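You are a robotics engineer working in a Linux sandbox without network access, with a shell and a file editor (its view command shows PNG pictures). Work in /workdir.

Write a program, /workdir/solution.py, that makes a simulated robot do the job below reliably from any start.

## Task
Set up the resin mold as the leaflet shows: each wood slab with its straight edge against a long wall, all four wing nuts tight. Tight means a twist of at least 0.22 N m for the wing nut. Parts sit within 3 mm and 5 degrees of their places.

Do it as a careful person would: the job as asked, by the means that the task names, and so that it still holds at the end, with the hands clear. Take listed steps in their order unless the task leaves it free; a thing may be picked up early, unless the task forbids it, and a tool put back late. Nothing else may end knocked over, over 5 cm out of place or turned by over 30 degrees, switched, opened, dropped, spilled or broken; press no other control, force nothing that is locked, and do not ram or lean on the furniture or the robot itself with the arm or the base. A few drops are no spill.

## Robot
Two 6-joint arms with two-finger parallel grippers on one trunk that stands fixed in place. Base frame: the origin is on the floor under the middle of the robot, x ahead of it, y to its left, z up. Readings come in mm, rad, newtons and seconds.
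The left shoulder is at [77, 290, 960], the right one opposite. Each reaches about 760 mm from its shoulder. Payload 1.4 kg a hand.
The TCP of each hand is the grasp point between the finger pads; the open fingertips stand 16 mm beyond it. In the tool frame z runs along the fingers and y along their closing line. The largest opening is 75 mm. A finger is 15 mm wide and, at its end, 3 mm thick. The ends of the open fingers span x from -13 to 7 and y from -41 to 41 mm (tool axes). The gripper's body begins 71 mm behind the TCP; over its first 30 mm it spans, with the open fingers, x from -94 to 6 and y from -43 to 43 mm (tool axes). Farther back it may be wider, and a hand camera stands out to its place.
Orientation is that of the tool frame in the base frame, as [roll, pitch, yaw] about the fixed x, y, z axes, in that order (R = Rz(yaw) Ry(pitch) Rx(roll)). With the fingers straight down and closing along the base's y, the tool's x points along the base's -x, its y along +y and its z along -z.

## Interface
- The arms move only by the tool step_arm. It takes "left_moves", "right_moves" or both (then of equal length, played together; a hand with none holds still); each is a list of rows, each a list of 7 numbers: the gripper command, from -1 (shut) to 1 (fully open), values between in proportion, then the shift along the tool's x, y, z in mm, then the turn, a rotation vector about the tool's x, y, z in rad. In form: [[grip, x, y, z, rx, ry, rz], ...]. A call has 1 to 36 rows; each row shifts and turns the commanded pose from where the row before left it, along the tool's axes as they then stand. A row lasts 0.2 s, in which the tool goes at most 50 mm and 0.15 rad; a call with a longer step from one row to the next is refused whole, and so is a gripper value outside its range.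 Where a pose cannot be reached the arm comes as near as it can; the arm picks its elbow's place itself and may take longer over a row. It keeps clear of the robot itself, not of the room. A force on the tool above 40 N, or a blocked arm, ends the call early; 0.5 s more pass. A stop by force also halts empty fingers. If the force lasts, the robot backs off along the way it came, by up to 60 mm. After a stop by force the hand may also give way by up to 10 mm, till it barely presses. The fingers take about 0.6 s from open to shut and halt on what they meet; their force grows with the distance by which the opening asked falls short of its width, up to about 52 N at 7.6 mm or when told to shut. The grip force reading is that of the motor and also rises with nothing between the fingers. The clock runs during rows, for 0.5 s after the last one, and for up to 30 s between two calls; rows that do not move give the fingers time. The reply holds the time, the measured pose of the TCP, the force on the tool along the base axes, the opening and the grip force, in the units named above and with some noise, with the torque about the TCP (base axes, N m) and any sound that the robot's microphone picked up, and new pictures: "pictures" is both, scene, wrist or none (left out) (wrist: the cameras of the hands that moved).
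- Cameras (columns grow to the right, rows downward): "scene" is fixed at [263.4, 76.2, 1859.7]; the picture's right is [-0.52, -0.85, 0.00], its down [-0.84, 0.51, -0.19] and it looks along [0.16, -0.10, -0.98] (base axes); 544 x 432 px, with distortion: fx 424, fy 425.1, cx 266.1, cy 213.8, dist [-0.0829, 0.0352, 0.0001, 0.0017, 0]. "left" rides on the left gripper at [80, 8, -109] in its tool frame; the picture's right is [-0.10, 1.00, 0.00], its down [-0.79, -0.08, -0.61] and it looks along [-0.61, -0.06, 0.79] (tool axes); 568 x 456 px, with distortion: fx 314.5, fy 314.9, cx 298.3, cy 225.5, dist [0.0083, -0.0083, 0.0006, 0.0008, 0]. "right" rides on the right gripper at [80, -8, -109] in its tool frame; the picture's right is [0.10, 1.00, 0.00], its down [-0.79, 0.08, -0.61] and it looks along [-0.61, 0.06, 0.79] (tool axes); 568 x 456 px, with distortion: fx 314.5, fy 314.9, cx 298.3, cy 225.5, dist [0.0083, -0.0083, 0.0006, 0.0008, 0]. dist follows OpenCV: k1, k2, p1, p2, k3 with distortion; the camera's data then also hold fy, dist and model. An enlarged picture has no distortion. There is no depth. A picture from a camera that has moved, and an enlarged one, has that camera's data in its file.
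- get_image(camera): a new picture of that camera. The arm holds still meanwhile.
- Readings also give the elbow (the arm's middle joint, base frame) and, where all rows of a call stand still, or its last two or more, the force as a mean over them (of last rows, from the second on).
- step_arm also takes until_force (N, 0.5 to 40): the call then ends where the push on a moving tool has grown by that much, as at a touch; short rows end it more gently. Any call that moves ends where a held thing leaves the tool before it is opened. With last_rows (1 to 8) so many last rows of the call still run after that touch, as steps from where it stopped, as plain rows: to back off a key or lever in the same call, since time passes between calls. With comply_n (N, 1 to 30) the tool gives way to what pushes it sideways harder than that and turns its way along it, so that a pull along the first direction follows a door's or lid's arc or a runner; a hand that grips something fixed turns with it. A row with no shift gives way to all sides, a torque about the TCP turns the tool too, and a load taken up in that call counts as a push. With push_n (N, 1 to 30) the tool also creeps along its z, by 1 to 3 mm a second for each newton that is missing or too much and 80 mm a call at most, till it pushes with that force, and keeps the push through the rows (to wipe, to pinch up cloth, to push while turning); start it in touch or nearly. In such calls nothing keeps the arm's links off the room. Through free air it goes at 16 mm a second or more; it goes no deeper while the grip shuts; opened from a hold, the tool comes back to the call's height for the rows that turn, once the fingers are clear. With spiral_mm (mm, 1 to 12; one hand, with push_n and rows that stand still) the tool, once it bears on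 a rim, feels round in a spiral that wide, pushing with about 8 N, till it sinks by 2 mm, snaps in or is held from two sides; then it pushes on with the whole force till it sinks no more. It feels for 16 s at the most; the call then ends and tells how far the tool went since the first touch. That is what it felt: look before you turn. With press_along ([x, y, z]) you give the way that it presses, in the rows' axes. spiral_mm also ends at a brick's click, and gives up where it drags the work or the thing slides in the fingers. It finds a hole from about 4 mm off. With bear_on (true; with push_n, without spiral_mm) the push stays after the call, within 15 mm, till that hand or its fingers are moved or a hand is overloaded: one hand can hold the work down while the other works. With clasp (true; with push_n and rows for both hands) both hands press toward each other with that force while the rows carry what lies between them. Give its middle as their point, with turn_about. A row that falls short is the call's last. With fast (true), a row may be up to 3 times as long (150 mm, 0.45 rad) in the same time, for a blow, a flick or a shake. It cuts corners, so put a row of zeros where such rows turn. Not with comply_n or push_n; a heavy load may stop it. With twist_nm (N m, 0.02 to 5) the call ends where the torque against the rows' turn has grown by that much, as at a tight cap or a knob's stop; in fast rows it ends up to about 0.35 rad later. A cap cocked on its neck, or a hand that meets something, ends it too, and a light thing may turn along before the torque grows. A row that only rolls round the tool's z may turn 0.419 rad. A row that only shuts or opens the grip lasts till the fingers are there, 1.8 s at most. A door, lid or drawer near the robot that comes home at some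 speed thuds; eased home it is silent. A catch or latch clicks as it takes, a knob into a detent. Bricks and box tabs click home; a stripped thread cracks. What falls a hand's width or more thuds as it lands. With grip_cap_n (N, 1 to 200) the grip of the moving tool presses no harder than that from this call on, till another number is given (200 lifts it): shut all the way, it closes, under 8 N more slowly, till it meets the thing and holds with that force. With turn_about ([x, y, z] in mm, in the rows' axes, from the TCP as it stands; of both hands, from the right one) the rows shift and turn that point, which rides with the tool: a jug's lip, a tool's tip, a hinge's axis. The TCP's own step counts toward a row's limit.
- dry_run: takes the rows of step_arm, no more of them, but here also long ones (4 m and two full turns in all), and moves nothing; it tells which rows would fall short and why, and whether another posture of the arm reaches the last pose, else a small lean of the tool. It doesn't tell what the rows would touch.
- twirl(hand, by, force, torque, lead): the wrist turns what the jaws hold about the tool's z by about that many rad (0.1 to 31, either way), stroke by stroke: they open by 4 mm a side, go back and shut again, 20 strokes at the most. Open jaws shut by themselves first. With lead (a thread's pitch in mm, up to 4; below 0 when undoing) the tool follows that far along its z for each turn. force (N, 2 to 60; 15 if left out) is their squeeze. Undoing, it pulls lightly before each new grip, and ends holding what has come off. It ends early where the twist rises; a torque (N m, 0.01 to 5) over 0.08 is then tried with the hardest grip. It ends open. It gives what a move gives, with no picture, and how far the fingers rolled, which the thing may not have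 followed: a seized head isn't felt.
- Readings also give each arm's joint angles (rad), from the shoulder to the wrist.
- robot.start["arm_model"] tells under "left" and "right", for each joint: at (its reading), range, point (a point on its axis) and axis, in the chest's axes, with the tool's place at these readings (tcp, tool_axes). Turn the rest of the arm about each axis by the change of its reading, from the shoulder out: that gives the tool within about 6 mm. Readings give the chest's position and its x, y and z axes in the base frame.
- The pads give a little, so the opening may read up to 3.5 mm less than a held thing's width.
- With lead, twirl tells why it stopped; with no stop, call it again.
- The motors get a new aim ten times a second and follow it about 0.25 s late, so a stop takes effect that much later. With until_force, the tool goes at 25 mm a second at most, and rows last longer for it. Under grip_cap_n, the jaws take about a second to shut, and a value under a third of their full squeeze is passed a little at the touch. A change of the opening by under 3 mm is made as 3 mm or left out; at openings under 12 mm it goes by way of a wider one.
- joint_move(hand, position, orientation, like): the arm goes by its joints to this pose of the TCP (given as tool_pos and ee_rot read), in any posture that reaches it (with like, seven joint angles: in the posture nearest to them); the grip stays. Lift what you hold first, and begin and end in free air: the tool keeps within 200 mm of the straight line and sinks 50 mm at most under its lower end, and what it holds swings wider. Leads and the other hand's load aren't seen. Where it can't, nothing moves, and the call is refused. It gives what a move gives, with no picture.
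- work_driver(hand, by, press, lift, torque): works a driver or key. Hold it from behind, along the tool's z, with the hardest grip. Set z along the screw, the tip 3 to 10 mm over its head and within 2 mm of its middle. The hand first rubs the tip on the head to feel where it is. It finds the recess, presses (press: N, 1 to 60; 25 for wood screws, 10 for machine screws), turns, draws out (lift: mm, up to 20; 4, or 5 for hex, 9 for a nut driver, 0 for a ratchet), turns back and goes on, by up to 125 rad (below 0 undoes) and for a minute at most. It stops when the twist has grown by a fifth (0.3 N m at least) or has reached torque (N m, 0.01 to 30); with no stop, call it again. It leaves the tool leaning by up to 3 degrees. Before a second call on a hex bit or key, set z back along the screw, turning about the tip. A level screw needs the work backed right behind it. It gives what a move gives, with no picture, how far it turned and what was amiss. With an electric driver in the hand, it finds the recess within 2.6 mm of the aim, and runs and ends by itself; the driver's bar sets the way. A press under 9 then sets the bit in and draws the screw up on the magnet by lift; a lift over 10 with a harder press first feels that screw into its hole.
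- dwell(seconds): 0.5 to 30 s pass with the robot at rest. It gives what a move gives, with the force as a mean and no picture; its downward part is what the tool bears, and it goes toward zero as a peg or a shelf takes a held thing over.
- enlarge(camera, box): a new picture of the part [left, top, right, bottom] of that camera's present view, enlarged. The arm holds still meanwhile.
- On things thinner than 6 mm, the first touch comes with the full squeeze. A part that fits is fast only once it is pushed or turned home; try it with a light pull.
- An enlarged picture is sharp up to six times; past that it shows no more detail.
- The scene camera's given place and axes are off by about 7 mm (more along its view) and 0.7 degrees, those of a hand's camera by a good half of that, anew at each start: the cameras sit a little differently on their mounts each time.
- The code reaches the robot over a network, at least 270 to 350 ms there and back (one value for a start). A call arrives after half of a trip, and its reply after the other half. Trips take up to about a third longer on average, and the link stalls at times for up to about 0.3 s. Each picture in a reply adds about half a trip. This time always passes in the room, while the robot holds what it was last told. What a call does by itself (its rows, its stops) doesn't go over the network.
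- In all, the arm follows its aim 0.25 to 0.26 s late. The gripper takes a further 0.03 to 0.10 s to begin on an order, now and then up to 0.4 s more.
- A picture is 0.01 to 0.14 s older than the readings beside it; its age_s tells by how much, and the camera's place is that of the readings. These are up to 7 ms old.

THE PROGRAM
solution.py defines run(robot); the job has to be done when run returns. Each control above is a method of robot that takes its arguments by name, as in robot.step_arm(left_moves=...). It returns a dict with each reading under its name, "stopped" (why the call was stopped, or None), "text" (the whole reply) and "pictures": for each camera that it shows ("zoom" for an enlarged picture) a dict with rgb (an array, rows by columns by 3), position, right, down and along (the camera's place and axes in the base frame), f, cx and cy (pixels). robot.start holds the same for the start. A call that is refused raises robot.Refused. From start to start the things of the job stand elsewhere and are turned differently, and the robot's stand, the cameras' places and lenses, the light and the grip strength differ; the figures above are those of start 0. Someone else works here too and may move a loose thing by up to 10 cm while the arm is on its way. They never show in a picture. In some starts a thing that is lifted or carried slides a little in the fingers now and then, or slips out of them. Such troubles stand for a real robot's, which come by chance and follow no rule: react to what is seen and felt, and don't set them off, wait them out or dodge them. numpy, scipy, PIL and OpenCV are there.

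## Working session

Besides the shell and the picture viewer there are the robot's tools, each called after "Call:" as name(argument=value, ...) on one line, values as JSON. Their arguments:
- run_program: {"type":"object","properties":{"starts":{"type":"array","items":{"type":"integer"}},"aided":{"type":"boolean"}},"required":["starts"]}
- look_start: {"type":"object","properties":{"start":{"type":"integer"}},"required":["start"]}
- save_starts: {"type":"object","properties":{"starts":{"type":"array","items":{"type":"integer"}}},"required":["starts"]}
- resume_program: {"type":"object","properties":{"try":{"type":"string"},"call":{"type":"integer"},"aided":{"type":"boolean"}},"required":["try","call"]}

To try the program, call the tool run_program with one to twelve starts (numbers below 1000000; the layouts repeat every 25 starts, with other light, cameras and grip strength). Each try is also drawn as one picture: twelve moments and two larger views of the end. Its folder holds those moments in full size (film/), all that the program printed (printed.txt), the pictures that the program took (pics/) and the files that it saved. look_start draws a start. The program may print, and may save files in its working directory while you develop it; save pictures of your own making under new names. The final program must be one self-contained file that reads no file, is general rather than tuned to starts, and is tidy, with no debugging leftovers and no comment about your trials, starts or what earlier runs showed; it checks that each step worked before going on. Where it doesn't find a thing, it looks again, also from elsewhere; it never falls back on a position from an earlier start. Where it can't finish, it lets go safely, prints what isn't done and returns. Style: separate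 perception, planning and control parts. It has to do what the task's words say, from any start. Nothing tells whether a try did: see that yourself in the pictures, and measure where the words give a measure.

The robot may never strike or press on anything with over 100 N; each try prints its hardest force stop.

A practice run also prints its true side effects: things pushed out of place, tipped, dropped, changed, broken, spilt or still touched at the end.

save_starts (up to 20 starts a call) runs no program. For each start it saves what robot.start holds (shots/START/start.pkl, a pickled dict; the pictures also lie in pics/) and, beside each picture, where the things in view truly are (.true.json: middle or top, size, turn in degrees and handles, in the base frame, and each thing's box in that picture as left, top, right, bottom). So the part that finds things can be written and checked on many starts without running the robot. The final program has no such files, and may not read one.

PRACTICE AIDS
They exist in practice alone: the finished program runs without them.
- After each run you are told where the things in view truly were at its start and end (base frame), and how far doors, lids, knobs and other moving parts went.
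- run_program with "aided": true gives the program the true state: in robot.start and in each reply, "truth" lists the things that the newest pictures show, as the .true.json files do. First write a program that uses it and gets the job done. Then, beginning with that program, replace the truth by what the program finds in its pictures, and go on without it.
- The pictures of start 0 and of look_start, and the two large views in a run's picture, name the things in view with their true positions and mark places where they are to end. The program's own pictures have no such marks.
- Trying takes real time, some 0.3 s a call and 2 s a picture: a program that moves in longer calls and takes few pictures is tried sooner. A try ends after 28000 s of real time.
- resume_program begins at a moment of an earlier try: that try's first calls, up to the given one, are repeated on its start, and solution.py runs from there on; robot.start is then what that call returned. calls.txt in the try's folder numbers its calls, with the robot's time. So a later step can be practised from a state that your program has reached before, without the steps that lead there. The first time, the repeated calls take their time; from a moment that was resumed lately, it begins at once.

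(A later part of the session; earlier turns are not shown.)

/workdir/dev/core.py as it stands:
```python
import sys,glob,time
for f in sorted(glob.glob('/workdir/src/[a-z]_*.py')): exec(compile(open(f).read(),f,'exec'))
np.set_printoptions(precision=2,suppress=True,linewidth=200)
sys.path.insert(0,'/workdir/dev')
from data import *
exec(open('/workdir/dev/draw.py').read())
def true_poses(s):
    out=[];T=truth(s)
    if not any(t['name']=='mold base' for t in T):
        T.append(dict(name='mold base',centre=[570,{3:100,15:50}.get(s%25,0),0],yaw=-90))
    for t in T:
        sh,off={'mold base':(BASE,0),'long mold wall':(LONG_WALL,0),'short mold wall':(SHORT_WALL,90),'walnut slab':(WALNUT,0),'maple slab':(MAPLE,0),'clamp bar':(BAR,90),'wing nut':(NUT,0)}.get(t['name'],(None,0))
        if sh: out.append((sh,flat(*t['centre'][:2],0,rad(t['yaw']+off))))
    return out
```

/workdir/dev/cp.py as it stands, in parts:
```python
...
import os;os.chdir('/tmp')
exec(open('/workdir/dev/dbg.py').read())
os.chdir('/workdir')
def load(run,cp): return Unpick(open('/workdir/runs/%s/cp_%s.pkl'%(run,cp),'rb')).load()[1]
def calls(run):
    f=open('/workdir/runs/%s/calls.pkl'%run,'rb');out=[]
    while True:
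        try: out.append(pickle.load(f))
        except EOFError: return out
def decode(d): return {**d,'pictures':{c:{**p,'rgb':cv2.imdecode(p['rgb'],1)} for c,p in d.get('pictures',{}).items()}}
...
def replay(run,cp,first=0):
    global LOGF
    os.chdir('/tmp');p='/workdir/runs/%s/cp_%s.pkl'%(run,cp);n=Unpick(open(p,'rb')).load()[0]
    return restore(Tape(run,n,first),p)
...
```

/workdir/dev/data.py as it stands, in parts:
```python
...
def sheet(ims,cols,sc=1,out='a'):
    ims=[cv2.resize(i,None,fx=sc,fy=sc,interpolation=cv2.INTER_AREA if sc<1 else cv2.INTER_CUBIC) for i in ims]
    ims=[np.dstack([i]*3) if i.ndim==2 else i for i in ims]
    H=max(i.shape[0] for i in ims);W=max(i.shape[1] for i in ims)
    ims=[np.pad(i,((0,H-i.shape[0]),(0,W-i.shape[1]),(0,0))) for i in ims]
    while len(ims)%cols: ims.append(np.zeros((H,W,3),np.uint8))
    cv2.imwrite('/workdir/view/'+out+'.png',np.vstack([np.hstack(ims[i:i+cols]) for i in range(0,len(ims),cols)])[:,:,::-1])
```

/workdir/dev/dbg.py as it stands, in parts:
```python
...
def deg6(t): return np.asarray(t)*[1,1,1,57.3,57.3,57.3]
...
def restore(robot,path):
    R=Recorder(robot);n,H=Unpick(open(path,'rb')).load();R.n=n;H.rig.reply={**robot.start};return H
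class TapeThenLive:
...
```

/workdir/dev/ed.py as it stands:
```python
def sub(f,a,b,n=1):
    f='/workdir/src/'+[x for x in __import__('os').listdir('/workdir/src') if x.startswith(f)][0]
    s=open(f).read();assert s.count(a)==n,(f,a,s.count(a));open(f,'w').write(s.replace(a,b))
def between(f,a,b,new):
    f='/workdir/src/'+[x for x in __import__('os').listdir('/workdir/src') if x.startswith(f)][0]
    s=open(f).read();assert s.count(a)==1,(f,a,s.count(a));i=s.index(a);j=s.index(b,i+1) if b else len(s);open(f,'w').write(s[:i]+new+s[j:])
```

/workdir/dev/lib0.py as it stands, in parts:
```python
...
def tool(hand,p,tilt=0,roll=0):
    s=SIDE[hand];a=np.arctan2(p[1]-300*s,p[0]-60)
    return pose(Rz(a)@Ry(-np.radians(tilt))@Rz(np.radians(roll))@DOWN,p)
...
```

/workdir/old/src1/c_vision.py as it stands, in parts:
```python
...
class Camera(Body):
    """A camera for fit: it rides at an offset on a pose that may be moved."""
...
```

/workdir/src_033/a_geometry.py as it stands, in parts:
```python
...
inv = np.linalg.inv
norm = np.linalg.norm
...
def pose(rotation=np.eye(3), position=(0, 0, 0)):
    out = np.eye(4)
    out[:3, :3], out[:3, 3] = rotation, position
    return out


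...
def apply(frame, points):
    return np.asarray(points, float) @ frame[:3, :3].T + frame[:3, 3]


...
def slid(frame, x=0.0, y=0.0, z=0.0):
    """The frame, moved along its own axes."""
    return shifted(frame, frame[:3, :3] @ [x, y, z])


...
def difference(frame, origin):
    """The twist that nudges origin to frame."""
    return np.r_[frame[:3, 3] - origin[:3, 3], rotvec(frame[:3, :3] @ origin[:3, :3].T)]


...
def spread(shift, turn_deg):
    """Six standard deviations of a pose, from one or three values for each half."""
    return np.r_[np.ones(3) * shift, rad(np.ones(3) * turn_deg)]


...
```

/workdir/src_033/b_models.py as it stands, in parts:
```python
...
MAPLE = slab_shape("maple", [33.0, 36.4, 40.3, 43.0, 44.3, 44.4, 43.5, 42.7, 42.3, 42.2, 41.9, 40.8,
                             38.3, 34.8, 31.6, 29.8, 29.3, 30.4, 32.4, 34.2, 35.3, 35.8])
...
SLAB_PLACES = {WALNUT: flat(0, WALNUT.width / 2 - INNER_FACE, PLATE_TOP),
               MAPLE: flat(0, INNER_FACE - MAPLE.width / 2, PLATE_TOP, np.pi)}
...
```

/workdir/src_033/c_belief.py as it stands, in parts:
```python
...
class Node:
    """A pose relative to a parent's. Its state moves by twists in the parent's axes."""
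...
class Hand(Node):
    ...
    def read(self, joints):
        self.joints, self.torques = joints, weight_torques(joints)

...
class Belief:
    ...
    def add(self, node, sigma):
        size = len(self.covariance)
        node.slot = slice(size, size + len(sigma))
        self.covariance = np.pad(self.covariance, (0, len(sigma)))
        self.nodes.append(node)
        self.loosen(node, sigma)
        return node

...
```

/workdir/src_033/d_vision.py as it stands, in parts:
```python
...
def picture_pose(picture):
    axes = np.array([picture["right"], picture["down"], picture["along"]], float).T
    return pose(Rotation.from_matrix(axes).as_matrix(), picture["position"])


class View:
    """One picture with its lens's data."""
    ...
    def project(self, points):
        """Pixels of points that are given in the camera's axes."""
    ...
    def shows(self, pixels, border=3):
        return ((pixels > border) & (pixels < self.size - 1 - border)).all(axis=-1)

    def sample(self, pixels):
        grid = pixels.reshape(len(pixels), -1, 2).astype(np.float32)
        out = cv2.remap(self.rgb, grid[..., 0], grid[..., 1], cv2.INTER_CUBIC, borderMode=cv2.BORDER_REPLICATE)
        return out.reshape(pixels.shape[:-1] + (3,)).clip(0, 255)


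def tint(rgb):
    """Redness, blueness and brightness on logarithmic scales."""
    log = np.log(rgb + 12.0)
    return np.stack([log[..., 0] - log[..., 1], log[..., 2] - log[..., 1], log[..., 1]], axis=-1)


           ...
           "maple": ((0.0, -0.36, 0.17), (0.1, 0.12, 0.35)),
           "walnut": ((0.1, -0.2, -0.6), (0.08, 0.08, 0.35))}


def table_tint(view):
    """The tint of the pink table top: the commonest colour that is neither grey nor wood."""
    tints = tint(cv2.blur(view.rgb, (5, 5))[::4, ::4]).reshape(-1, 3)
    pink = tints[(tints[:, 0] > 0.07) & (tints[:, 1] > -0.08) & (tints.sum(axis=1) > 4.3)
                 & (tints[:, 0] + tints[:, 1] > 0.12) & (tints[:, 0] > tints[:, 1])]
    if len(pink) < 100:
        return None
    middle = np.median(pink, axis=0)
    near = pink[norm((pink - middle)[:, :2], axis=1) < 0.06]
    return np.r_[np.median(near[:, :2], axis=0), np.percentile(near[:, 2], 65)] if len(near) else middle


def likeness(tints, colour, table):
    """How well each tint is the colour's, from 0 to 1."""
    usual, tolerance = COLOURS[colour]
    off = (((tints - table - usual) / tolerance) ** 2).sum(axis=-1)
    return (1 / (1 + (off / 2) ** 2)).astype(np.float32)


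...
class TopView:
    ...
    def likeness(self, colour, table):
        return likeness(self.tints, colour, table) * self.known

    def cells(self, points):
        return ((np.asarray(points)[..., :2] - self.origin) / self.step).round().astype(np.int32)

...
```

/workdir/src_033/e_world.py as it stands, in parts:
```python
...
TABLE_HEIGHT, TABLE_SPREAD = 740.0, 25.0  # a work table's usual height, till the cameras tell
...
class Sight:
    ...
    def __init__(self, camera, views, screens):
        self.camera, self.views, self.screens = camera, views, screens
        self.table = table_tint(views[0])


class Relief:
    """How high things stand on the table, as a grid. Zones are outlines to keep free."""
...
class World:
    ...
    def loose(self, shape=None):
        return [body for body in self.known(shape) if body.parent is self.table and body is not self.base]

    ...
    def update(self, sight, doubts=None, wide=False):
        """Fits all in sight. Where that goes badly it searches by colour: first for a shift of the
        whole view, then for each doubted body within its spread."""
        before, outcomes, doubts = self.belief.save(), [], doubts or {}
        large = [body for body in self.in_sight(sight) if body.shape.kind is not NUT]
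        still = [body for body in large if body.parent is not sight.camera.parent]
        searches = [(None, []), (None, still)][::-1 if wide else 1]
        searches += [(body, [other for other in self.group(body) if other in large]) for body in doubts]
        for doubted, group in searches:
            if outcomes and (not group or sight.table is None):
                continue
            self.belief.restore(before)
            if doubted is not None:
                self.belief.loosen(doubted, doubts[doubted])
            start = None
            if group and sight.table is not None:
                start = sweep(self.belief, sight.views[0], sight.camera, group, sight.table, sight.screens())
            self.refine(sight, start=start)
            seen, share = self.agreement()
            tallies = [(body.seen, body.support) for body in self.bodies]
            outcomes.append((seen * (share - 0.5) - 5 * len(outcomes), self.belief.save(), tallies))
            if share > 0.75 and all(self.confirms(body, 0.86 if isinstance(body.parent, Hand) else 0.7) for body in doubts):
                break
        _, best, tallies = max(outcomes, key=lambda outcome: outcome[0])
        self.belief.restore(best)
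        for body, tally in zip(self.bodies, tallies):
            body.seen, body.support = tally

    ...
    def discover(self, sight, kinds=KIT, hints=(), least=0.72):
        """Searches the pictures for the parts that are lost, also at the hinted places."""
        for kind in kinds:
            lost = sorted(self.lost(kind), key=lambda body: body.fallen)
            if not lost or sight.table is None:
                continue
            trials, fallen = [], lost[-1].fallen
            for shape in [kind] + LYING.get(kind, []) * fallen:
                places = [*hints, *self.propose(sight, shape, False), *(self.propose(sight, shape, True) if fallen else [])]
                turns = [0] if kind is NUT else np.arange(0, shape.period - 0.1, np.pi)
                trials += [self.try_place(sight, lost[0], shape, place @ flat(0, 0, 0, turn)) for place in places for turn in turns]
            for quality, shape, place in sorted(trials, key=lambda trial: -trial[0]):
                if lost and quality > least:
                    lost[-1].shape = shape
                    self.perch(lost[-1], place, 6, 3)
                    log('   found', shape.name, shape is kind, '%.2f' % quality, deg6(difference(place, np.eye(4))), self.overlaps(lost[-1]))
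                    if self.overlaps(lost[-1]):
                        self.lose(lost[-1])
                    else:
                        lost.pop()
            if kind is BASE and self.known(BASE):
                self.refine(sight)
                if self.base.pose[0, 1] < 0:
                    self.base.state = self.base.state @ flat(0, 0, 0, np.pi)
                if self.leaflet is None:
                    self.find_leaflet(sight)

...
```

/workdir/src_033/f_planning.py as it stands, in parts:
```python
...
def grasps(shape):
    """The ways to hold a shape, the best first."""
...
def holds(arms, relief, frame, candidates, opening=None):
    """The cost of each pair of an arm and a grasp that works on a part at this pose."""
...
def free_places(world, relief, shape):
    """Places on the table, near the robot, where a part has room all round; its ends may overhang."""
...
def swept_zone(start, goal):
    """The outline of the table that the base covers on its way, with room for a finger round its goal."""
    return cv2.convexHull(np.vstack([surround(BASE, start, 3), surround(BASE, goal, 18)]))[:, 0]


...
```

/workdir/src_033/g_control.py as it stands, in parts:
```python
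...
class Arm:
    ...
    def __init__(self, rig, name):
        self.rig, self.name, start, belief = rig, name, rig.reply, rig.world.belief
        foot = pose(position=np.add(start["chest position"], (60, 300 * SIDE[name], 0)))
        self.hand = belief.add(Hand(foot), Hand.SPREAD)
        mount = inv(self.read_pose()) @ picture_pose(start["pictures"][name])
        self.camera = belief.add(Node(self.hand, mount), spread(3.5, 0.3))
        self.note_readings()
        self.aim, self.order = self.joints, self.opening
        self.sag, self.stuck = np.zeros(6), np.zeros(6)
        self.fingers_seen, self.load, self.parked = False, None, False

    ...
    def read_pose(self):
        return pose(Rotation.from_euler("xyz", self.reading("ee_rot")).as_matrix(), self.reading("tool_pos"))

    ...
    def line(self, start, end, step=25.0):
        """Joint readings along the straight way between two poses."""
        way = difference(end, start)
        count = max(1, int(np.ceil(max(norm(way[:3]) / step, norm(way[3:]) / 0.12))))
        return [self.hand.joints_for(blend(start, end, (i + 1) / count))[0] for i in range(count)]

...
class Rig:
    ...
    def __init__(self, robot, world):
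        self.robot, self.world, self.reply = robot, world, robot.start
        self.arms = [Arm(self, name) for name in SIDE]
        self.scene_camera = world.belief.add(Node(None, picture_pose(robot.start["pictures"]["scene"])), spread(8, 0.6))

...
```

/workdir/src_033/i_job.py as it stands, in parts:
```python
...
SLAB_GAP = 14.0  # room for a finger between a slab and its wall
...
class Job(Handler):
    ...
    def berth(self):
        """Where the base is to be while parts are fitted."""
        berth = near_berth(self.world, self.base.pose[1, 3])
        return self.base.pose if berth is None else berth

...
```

View /workdir/view/b.png

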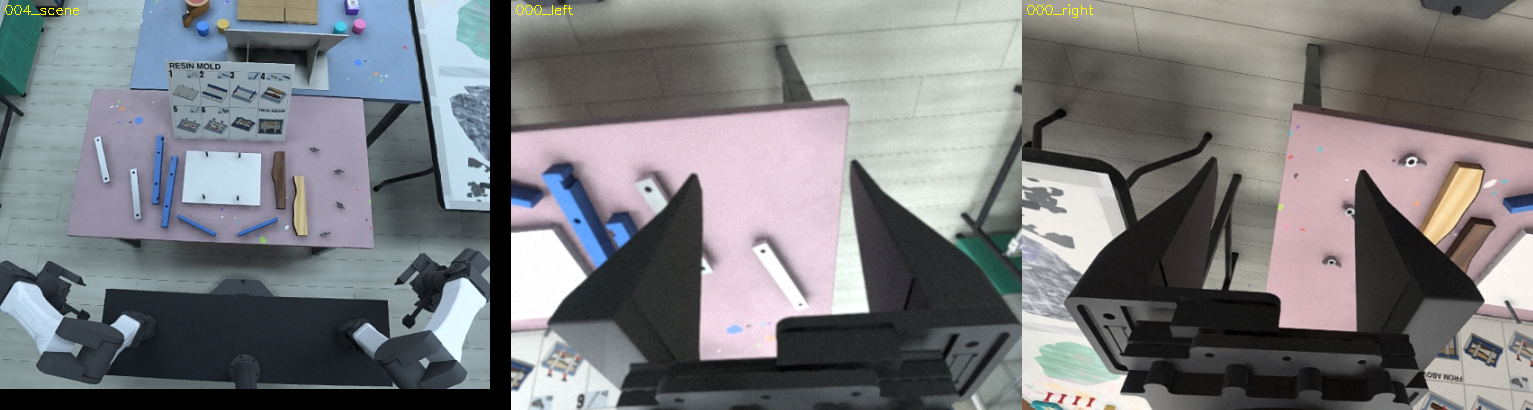

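Call:
save_starts(starts=[200,201,202,203,204,205,206,207,208,209,210,211,212,213,214,215,216,217,218,219])

```text
shots/200: start.pkl, pics/000_scene.true.json, pics/000_right.true.json, pics/000_left.true.json
shots/201: start.pkl, pics/000_scene.true.json, pics/000_right.true.json, pics/000_left.true.json
shots/202: start.pkl, pics/000_scene.true.json, pics/000_right.true.json, pics/000_left.true.json
shots/203: start.pkl, pics/000_scene.true.json, pics/000_right.true.json, pics/000_left.true.json
shots/204: start.pkl, pics/000_scene.true.json, pics/000_right.true.json, pics/000_left.true.json
shots/205: start.pkl, pics/000_scene.true.json, pics/000_right.true.json, pics/000_left.true.json
shots/206: start.pkl, pics/000_scene.true.json, pics/000_right.true.json, pics/000_left.true.json
shots/207: start.pkl, pics/000_scene.true.json, pics/000_right.true.json, pics/000_left.true.json
shots/208: start.pkl, pics/000_scene.true.json, pics/000_right.true.json, pics/000_left.true.json
shots/209: start.pkl, pics/000_scene.true.json, pics/000_right.true.json, pics/000_left.true.json
shots/210: start.pkl, pics/000_scene.true.json, pics/000_right.true.json, pics/000_left.true.json
shots/211: start.pkl, pics/000_scene.true.json, pics/000_right.true.json, pics/000_left.true.json
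shots/212: start.pkl, pics/000_scene.true.json, pics/000_right.true.json, pics/000_left.true.json
shots/213: start.pkl, pics/000_scene.true.json, pics/000_right.true.json, pics/000_left.true.json
shots/214: start.pkl, pics/000_scene.true.json, pics/000_right.true.json, pics/000_left.true.json
shots/215: start.pkl, pics/000_scene.true.json, pics/000_right.true.json, pics/000_left.true.json
shots/216: start.pkl, pics/000_scene.true.json, pics/000_right.true.json, pics/000_left.true.json
shots/217: start.pkl, pics/000_scene.true.json, pics/000_right.true.json, pics/000_left.true.json
shots/218: start.pkl, pics/000_scene.true.json, pics/000_right.true.json, pics/000_left.true.json
shots/219: start.pkl, pics/000_scene.true.json, pics/000_right.true.json, pics/000_left.true.json
```

Call:
save_starts(starts=[220,221,222,223,224,225,226,227,228,229,230,231,232,233,234,235,236,237,238,239])

```text
shots/220: start.pkl, pics/000_scene.true.json, pics/000_right.true.json, pics/000_left.true.json
shots/221: start.pkl, pics/000_scene.true.json, pics/000_right.true.json, pics/000_left.true.json
shots/222: start.pkl, pics/000_scene.true.json, pics/000_right.true.json, pics/000_left.true.json
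shots/223: start.pkl, pics/000_scene.true.json, pics/000_right.true.json, pics/000_left.true.json
shots/224: start.pkl, pics/000_scene.true.json, pics/000_right.true.json, pics/000_left.true.json
shots/225: start.pkl, pics/000_scene.true.json, pics/000_right.true.json, pics/000_left.true.json
shots/226: start.pkl, pics/000_scene.true.json, pics/000_right.true.json, pics/000_left.true.json
shots/227: start.pkl, pics/000_scene.true.json, pics/000_right.true.json, pics/000_left.true.json
shots/228: start.pkl, pics/000_scene.true.json, pics/000_right.true.json, pics/000_left.true.json
shots/229: start.pkl, pics/000_scene.true.json, pics/000_right.true.json, pics/000_left.true.json
shots/230: start.pkl, pics/000_scene.true.json, pics/000_right.true.json, pics/000_left.true.json
shots/231: start.pkl, pics/000_scene.true.json, pics/000_right.true.json, pics/000_left.true.json
shots/232: start.pkl, pics/000_scene.true.json, pics/000_right.true.json, pics/000_left.true.json
shots/233: start.pkl, pics/000_scene.true.json, pics/000_right.true.json, pics/000_left.true.json
shots/234: start.pkl, pics/000_scene.true.json, pics/000_right.true.json, pics/000_left.true.json
shots/235: start.pkl, pics/000_scene.true.json, pics/000_right.true.json, pics/000_left.true.json
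shots/236: start.pkl, pics/000_scene.true.json, pics/000_right.true.json, pics/000_left.true.json
shots/237: start.pkl, pics/000_scene.true.json, pics/000_right.true.json, pics/000_left.true.json
shots/238: start.pkl, pics/000_scene.true.json, pics/000_right.true.json, pics/000_left.true.json
shots/239: start.pkl, pics/000_scene.true.json, pics/000_right.true.json, pics/000_left.true.json
```

Call:
save_starts(starts=[240,241,242,243,244,245,246,247,248,249,250,251,252,253,254,255,256,257,258,103])

```text
shots/240: start.pkl, pics/000_scene.true.json, pics/000_right.true.json, pics/000_left.true.json
shots/241: start.pkl, pics/000_scene.true.json, pics/000_right.true.json, pics/000_left.true.json
shots/242: start.pkl, pics/000_scene.true.json, pics/000_right.true.json, pics/000_left.true.json
shots/243: start.pkl, pics/000_scene.true.json, pics/000_right.true.json, pics/000_left.true.json
shots/244: start.pkl, pics/000_scene.true.json, pics/000_right.true.json, pics/000_left.true.json
shots/245: start.pkl, pics/000_scene.true.json, pics/000_right.true.json, pics/000_left.true.json
shots/246: start.pkl, pics/000_scene.true.json, pics/000_right.true.json, pics/000_left.true.json
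shots/247: start.pkl, pics/000_scene.true.json, pics/000_right.true.json, pics/000_left.true.json
shots/248: start.pkl, pics/000_scene.true.json, pics/000_right.true.json, pics/000_left.true.json
shots/249: start.pkl, pics/000_scene.true.json, pics/000_right.true.json, pics/000_left.true.json
shots/250: start.pkl, pics/000_scene.true.json, pics/000_right.true.json, pics/000_left.true.json
shots/251: start.pkl, pics/000_scene.true.json, pics/000_right.true.json, pics/000_left.true.json
shots/252: start.pkl, pics/000_scene.true.json, pics/000_right.true.json, pics/000_left.true.json
shots/253: start.pkl, pics/000_scene.true.json, pics/000_right.true.json, pics/000_left.true.json
shots/254: start.pkl, pics/000_scene.true.json, pics/000_right.true.json, pics/000_left.true.json
shots/255: start.pkl, pics/000_scene.true.json, pics/000_right.true.json, pics/000_left.true.json
shots/256: start.pkl, pics/000_scene.true.json, pics/000_right.true.json, pics/000_left.true.json
shots/257: start.pkl, pics/000_scene.true.json, pics/000_right.true.json, pics/000_left.true.json
shots/258: start.pkl, pics/000_scene.true.json, pics/000_right.true.json, pics/000_left.true.json
shots/103: start.pkl, pics/000_scene.true.json, pics/000_right.true.json, pics/000_left.true.json
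```

```bash
cd /workdir && cat > dev/t41.py <<'EOF'
exec(open('/workdir/dev/cp.py').read())
np.set_printoptions(precision=3)
for run in ('033_start100','033_start107','031_start41'):
    C=calls(run);T={}
    for n,k,d in C:
        for c,p in decode(d)['pictures'].items():
            T.setdefault(c,[]).append(table_tint(View(p)))
    for c,t in T.items():
        u=np.array([x for x in t if x is not None]);print(run,c,len(t),len(u),*np.percentile(u,[0,50,100],axis=0))
EOF
python dev/t41.py; cat dev/data.py | head -30; ls dev
```

```text
033_start100 scene 4 4 [ 0.211 -0.041  5.036] [ 0.212 -0.041  5.046] [ 0.213 -0.041  5.052]
033_start100 right 64 64 [0.107 0.024 5.016] [0.112 0.026 5.175] [0.12  0.03  5.297]
033_start100 left 91 91 [ 0.159 -0.031  5.045] [ 0.165 -0.028  5.186] [ 0.176 -0.022  5.321]
033_start100 zoom 32 26 [ 0.11  -0.042  4.737] [ 0.168 -0.028  5.03 ] [0.216 0.03  5.103]
033_start107 scene 5 5 [0.141 0.054 4.948] [0.142 0.055 4.951] [0.143 0.055 4.959]
033_start107 right 53 53 [0.119 0.039 4.842] [0.135 0.044 5.03 ] [0.145 0.055 5.137]
033_start107 left 94 94 [0.131 0.037 4.884] [0.143 0.044 5.068] [0.16  0.059 5.202]
033_start107 zoom 37 33 [ 0.131 -0.042  4.187] [0.146 0.048 4.911] [0.211 0.062 5.021]
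031_start41 scene 14 14 [ 0.165 -0.037  5.215] [ 0.166 -0.036  5.223] [ 0.167 -0.036  5.227]
031_start41 right 82 82 [ 0.147 -0.017  4.929] [ 0.152 -0.012  5.305] [ 0.163 -0.01   5.376]
031_start41 left 78 74 [ 0.141 -0.024  4.733] [ 0.146 -0.019  5.065] [ 0.154 -0.006  5.27 ]
031_start41 zoom 78 72 [ 0.152 -0.039  4.635] [ 0.165 -0.035  5.208] [ 0.169 -0.009  5.281]
import pickle,cv2,numpy as np,json,glob,re
def load(s,run='007'):
    D=pickle.load(open(f'/workdir/runs/{run}_start{s}/D.pkl','rb'))
    for d in D: d['rgb']=cv2.imdecode(d['rgb'],1)
    return D
def truth(s):
    th={}
    for c in ['scene','left','right']:
        for t in json.load(open(f'/workdir/shots/{s%25}/pics/000_{c}.true.json'))['things']:
            th[(t['name'],tuple(t['centre']))]=t
    return list(th.values())
def sheet(ims,cols,sc=1,out='a'):
    ims=[cv2.resize(i,None,fx=sc,fy=sc,interpolation=cv2.INTER_AREA if sc<1 else cv2.INTER_CUBIC) for i in ims]
    ims=[np.dstack([i]*3) if i.ndim==2 else i for i in ims]
    H=max(i.shape[0] for i in ims);W=max(i.shape[1] for i in ims)
    ims=[np.pad(i,((0,H-i.shape[0]),(0,W-i.shape[1]),(0,0))) for i in ims]
    while len(ims)%cols: ims.append(np.zeros((H,W,3),np.uint8))
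    cv2.imwrite('/workdir/view/'+out+'.png',np.vstack([np.hstack(ims[i:i+cols]) for i in range(0,len(ims),cols)])[:,:,::-1])
_res.py
ba.py
calib.pkl
calib2.pkl
chk_map.py
core.py
cp.py
data.py
dbg.py
dist.py
draw.py
e1.py
e2.py
e3.py
e4.py
ed.py
full.py
kin0.py
lib0.py
maps.pkl
maps2.pkl
meas0.py
meas1.py
mk.py
mon.py
mont.py
nutbench.py
nutset.py
res.sh
sil.pkl
sim.py
sum.sh
t1.py
t10.py
t11.py
t12.py
t13.py
t14.py
t15.py
t16.py
t17.py
t18.py
t19.py
t2.py
t3.py
t4.py
t41.py
t5.py
t6.py
t7.py
t8.py
t9.py
t9b.py
wingfit.py
works.py
works2.py
x1.py
x10.py
x11.py
x12.py
x2.py
x3.py
x4.py
x5.py
x6.py
x7.py
x8.py
x9.py
```

```bash
cd /workdir && grep -n "\.table is\|table_tint" src/*.py dev/dbg.py dev/sim.py | cut -c1-150; cat > dev/e1.py <<'EOF'
exec(open('/workdir/dev/ed.py').read())
between('d_','def table_tint(view):','def likeness(','''class Camera(Node):
    """A camera's pose, and the redness and blueness that its colour cast gives the pink table top."""

    def __init__(self, parent, local, picture):
        super().__init__(parent, local)
        view, spots = View(picture), [(x, y, TABLE_HEIGHT) for x in range(320, 700, 6) for y in range(-400, 560, 6)]
        pixels = view.project(apply(inv(picture_pose(picture)), np.array(spots)))
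        tints = tint(view.sample(pixels[view.shows(pixels)]))
        hues = tints[tints[:, 2] > DARK, :2]
        self.hue = np.median(hues[hues.sum(axis=1) > np.percentile(hues.sum(axis=1), 70)], axis=0)
        self.hue = self.table_tint(view)[:2]

    def table_tint(self, view):
        """The tint of the table top in one of this camera's views."""
        tints = tint(cv2.blur(view.rgb, (5, 5))[::4, ::4]).reshape(-1, 3)
        near = tints[(norm(tints[:, :2] - self.hue, axis=1) < 0.06) & (tints[:, 2] > DARK)]
        if len(near) < 100:
            return np.r_[self.hue, np.percentile(tints[:, 2], 65)]
        return np.r_[np.median(near[:, :2], axis=0), np.percentile(near[:, 2], 65)]


''')
sub('d_','''           "walnut": ((0.1, -0.2, -0.6), (0.08, 0.08, 0.35))}
''','''           "walnut": ((0.1, -0.2, -0.6), (0.08, 0.08, 0.35))}
DARK = 4.2  # the brightness under which a hue tells little
''')
sub('e_','self.table = table_tint(views[0])','self.table = camera.table_tint(views[0])')
sub('e_','if outcomes and (not group or sight.table is None):','if outcomes and not group:')
sub('e_','if group and sight.table is not None:','if group:')
sub('e_','if not lost or sight.table is None:','if not lost:')
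sub('g_','''        mount = inv(self.read_pose()) @ picture_pose(start["pictures"][name])
        self.camera = belief.add(Node(self.hand, mount), spread(3.5, 0.3))''','''        picture = start["pictures"][name]
        self.camera = belief.add(Camera(self.hand, inv(self.read_pose()) @ picture_pose(picture), picture), spread(3.5, 0.3))''')
sub('g_','''        self.scene_camera = world.belief.add(Node(None, picture_pose(robot.start["pictures"]["scene"])), spread(8, 0.6))''','''        picture = robot.start["pictures"]["scene"]
        self.scene_camera = world.belief.add(Camera(None, picture_pose(picture), picture), spread(8, 0.6))''')
s=open('/workdir/dev/dbg.py').read()
s=s.replace('''H.rig.reply={**robot.start};return H''','''H.rig.reply={**robot.start};upgrade(H,path);return H
def upgrade(H,path):
    if not hasattr(H.rig.scene_camera,'hue'):
        P=pickle.load(open(os.path.dirname(path)+'/calls.pkl','rb'))[2]['pictures']
        for name,c in [('scene',H.rig.scene_camera)]+[(a.name,a.camera) for a in H.arms]:
            c.__class__=Camera;c.hue=Camera(None,None,{**P[name],'rgb':cv2.imdecode(P[name]['rgb'],1)}).hue''')
open('/workdir/dev/dbg.py','w').write(s)
EOF
python dev/e1.py; cat > dev/t41.py <<'EOF'
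exec(open('/workdir/dev/cp.py').read())
np.set_printoptions(precision=3)
g=dict(globals());exec(open('/workdir/src_033/d_vision.py').read(),g)
H=[];ims=[]
for f in sorted(glob.glob('/workdir/shots/*/start.pkl')):
    d=pickle.load(open(f,'rb'))
    for c in ('scene','left','right'):
        p=d['pictures'][c];v=View(p);t=Camera(None,None,p).table_tint(v);o=g['table_tint'](v);H.append(t)
        if o is None or abs(o-t)[:2].max()>.015 or abs(o-t)[2]>.06:
            print(f.split('/')[3],c,t,o);ims.append(np.hstack([v.rgb,255*np.dstack([likeness(tint(cv2.blur(v.rgb,(3,3))),'table',t)]*3)]).astype(np.uint8))
print(np.percentile(H,[0,2,50,98,100],axis=0))
sheet(ims[:9],3,.5,'b')
EOF
python dev/t41.py
```

```text
src/d_vision.py:177:def table_tint(view):
src/e_world.py:18:        self.table = table_tint(views[0])
src/e_world.py:149:            if outcomes and (not group or sight.table is None):
src/e_world.py:155:            if group and sight.table is not None:
src/e_world.py:248:            if not lost or sight.table is None:
103 scene [0.035 0.118 5.076] None
11 left [ 0.135 -0.025  5.083] [ 0.147 -0.019  4.862]
12 right [ 0.156 -0.042  5.268] [ 0.166 -0.041  5.184]
13 left [ 0.136 -0.022  5.076] [ 0.143 -0.018  4.978]
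2 left [ 0.134 -0.035  5.368] [ 0.159 -0.027  5.011]
220 right [ 0.144 -0.042  5.368] [ 0.166 -0.04   5.241]
221 left [ 0.12  -0.017  5.019] [ 0.135 -0.009  4.752]
242 right [ 0.119 -0.021  5.469] [ 0.156 -0.021  5.425]
245 scene [ 0.132 -0.041  5.117] None
252 right [ 0.103 -0.008  5.405] None
7 left [ 0.168 -0.064  5.116] [ 0.185 -0.056  4.996]
[[ 0.035 -0.066  4.881]
 [ 0.091 -0.056  4.919]
 [ 0.144  0.007  5.154]
 [ 0.2    0.063  5.387]
 [ 0.227  0.118  5.469]]
```

View /workdir/view/b.png

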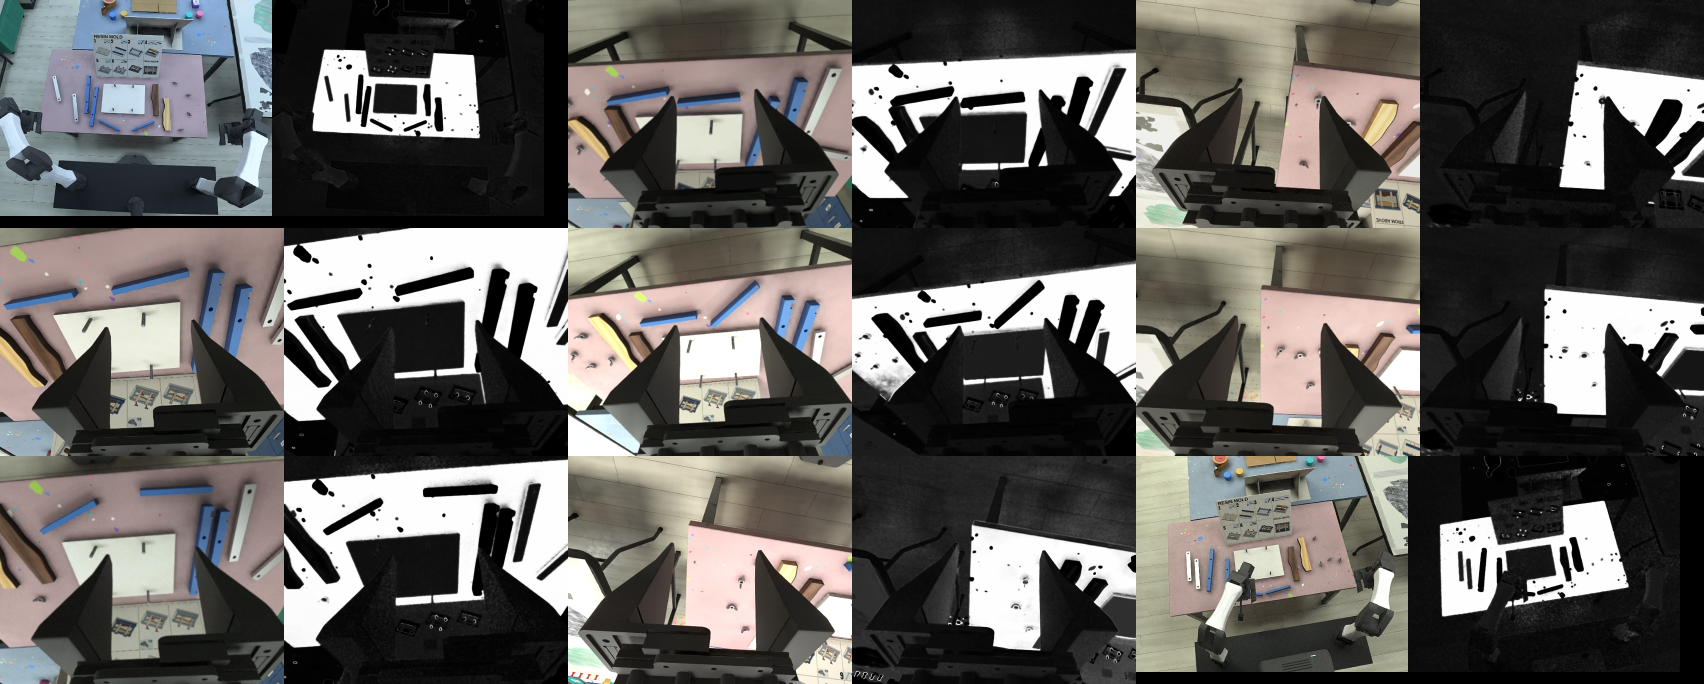

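```bash
cd /workdir && cat dev/sim.py | head -80; awk '$1>=120' runs/033_start102/log.txt | grep -v " try " | cut -c1-150 | head -30; cat > dev/t41.py <<'EOF'
exec(open('/workdir/dev/cp.py').read())
J=replay('033_start102','07');W=J.world
R=Relief(W);im=np.dstack([((R.heights-W.level)*3).clip(0,200)+30]*3).astype(np.uint8).copy()
cv2.polylines(im,[R.cells(W.outline)],True,(255,0,0));cv2.polylines(im,[R.cells(swept_zone(J.base.pose,J.berth()))],True,(0,255,0))
b=W.loose(MAPLE)[0];print(deg6(difference(b.pose,np.eye(4))),deg6(difference(J.base.pose,np.eye(4))))
place=slid(SLAB_PLACES[MAPLE],0,SLAB_GAP,0);goal=J.base.pose@place
st=holds(J.arms,Relief(W),b.pose,grasps(MAPLE));print(len(st),{(a.name,g.tool[1,1]>0) for a,g in st})
ex=[g for g in grasps(MAPLE) if g.exact];en=holds(J.arms,Relief(W,[b]),goal,ex,release_opening);print(len(en),{(a.name,g.tool[1,1]>0) for a,g in en})
P=free_places(W,Relief(W,[b],[swept_zone(J.base.pose,J.berth())]),MAPLE);print(len(P))
for p in P: cv2.line(im,*[tuple(map(int,R.cells(apply(p,np.array([[s*8.,0,0]])))[0])) for s in (-1,1)],(255,255,0))
cv2.imwrite('/workdir/view/a.png',cv2.resize(im.transpose(1,0,2)[::-1,::-1,::-1],None,fx=1.6,fy=1.6))
EOF
python dev/t41.py
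```

```text
# offline: the job's planning with teleporting skills.  sim.py layouts... ; MOVE=seed moves parts at random
exec(open('/workdir/dev/core.py').read())
import os
def log(*a): pass
def checkpoint(*a): pass
class A:
    def __init__(s,n): s.name=n;s.hand=Hand(pose(position=(60,300*SIDE[n],960)));s.load=None;s.parked=True
class Sim(Job):
    def __init__(s,start,seed):
        s.world=W=World();s.arms=[A(n) for n in SIDE];s.base=W.base;s.done=1;s.out=[];s.rng=np.random.default_rng(seed*100+start);s.seed=seed
        for sh,P in true_poses(start): W.lay(W.lost(sh)[0],P)
        bx,by=W.base.pose[:2,3];W.leaflet=flat(bx+135,by,740);W.outline=np.array([(bx-238,by-550),(bx-238,by+550),(bx+330,by+550),(bx+330,by-550)]);s.home=W.base.pose
    def shuffle(s,body):
        W=s.world;P=body.pose;R=Relief(W,[body])
        for _ in range(50):
            a=s.rng.uniform(0,6.3);Q=shifted(P,s.rng.uniform(30,100)*np.array([np.cos(a),np.sin(a),0]))@flat(0,0,0,s.rng.uniform(-.4,.4))
            if R.clearance(apply(Q,np.vstack([body.shape.sole,body.shape.sole*.5])),2)>-1 and W.on_table(apply(Q,body.shape.sole*.6)).min()>5 and min(norm(Q[:2,3]-a.hand.foot[:2,3]) for a in s.arms)<715:
                W.lay(body,Q);s.out.append('~');raise Mishap('moved')
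    def take(s,arm,body,grasp):
        if s.seed and s.rng.random()<.25: s.shuffle(body)
        s.out.append(body.shape.name[:2]+arm.name[0].upper());s.world.attach(body,arm.hand,inv(grasp.tool),np.zeros(6));arm.load=body
    def set_down(s,arm,place): s.world.lay(arm.load,place);arm.load=None;s.out[-1]+='>'
    def insert(s,*a): pass
    def leave_mounted(s,arm,local,o): s.world.attach(arm.load,s.base,local,np.zeros(6));arm.load=None
    def close_gap(s,shape):
        slab=s.world.mounted(shape)[0]
        if plan_nudge(s.world,s.arms,slab,0) is None: raise Mishap('no nudge')
        slab.state=SLAB_PLACES[shape]
    def tow(s,goal):
        if plan_tow(s.world,s.arms,goal) is None: raise Mishap('no tow')
        s.world.lay(s.base,goal);s.out.append('T(%d,%d)'%tuple(goal[:2,3]))
    def rake(s,body):
        p=plan_rake(s.world,s.arms,body)
        if p is None: raise Mishap('no rake '+body.shape.name+str(body.pose[:2,3]))
        w=(p[2]-p[1])[:3,3];s.world.lay(body,shifted(body.pose,w*(1-25/norm(w))));s.out.append('rake')
    def survey(s): pass
    def search(s,shape): pass
    def fasten(s,place):
        if screwing_strain(s.arms,s.base.pose)>1.3: s.move_base(screwing_berth(s.world,s.arms))
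        stud=s.base.pose@place;arm=min(s.arms,key=lambda arm:plan_strokes(arm.hand,stud)[0]);s.start_nut(arm,place,plan_strokes(arm.hand,stud)[1]+np.pi/2)
    def offset(s,*a): return np.zeros(6)
    def free_hands(s): pass
    def withdraw(s): pass
    def persist(s,step):
        for attempt in range(MOST_TRIES):
            try: step();return True
            except Mishap as m:
                if str(m)!='moved': s.out.append('!!'+str(m));s.draw();return False
        return False
    def draw(s):
        im=np.full((750,1600,3),255,np.uint8);c=lambda P:np.int32(np.c_[850-P[:,1],900-P[:,0]])
        cv2.polylines(im,[c(s.world.outline)],True,(0,0,0))
        for b in s.world.known(): cv2.polylines(im,[c(apply(b.pose,at_height(b.shape.footprint,0)))],True,(200,0,0) if b.parent is s.base else (0,0,200))
        cv2.imwrite('/workdir/view/sim.png',im[100:700,200:1500])
if __name__=='__main__':
  for st in map(int,sys.argv[1:]):
    t=time.time();J=Sim(st,int(os.environ.get('MOVE',0)));J.work();print(st,'%ds'%(time.time()-t),' '.join(J.out),flush=True)
120    look r 380 0.96 
120 plan walnut slab right True 1.1 [ 410.3 -339.6] [394.5 102.9]
121    look r 704 0.95 
125   lower [-1.5 -0.1 -0.7  0.1  0.5 -0.2]
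126   shut 47.4 47.6
127    look r 605 0.95 
127   held [-0.2  0.   1.2  0.1 -0.2  0.1]
128    look r 658 0.96 
129    look r 638 0.95 
129   line [ 1.9 -0.3 -1.3 -0.  -0.2 -0.2]
130    look r 644 0.96 
130   line [ 1.4 -0.3 -0.3 -0.3 -0.4  0.1]
131    look r 639 0.96 
131   line [ 0.3 -0.2 -3.4 -0.1 -0.  -0.1]
132    look r 640 0.97 
132   line [ 2.1 -1.7 -2.2 -0.4 -0.5  0. ]
133   work [  3.1  -4.7 -12.1  -0.7  -0.7   0.2]
134   home [ 1.6  0.  -0.4 -0.1 -0.3 -0.5]
137    look r 691 0.95 
137   mounted walnut slab [-0.3 -1.1  0.  -0.   0.  -0.4] 185.5 1.0
137 checkpoint 06
137 STEP 6 the walnut slab against its wall
139    look l 657 0.94 mol 76 0.65
141   lower [ 0.3  0.1  0.2 -0.1  0.  -0.2]
142   nudge [-1.4 -0.5  1.2  0.2  0.1 -1. ]
144    look l 556 0.94 mol 67 0.53
144   nudged [ 0.8  0.1  0.   0.   0.  -0.1] 67.6 1.0
144 checkpoint 07
144 STEP 7 the maple slab
144 MISHAP there is no room to put the maple slab down
[ 496.4 -172.5  738.8    0.     0.     2.9] [425.8 102.6 738.8  -0.1   0.1 -89.5]
91 {('right', np.True_)}
45 {('right', np.True_), ('left', np.False_), ('left', np.True_)}
870
```

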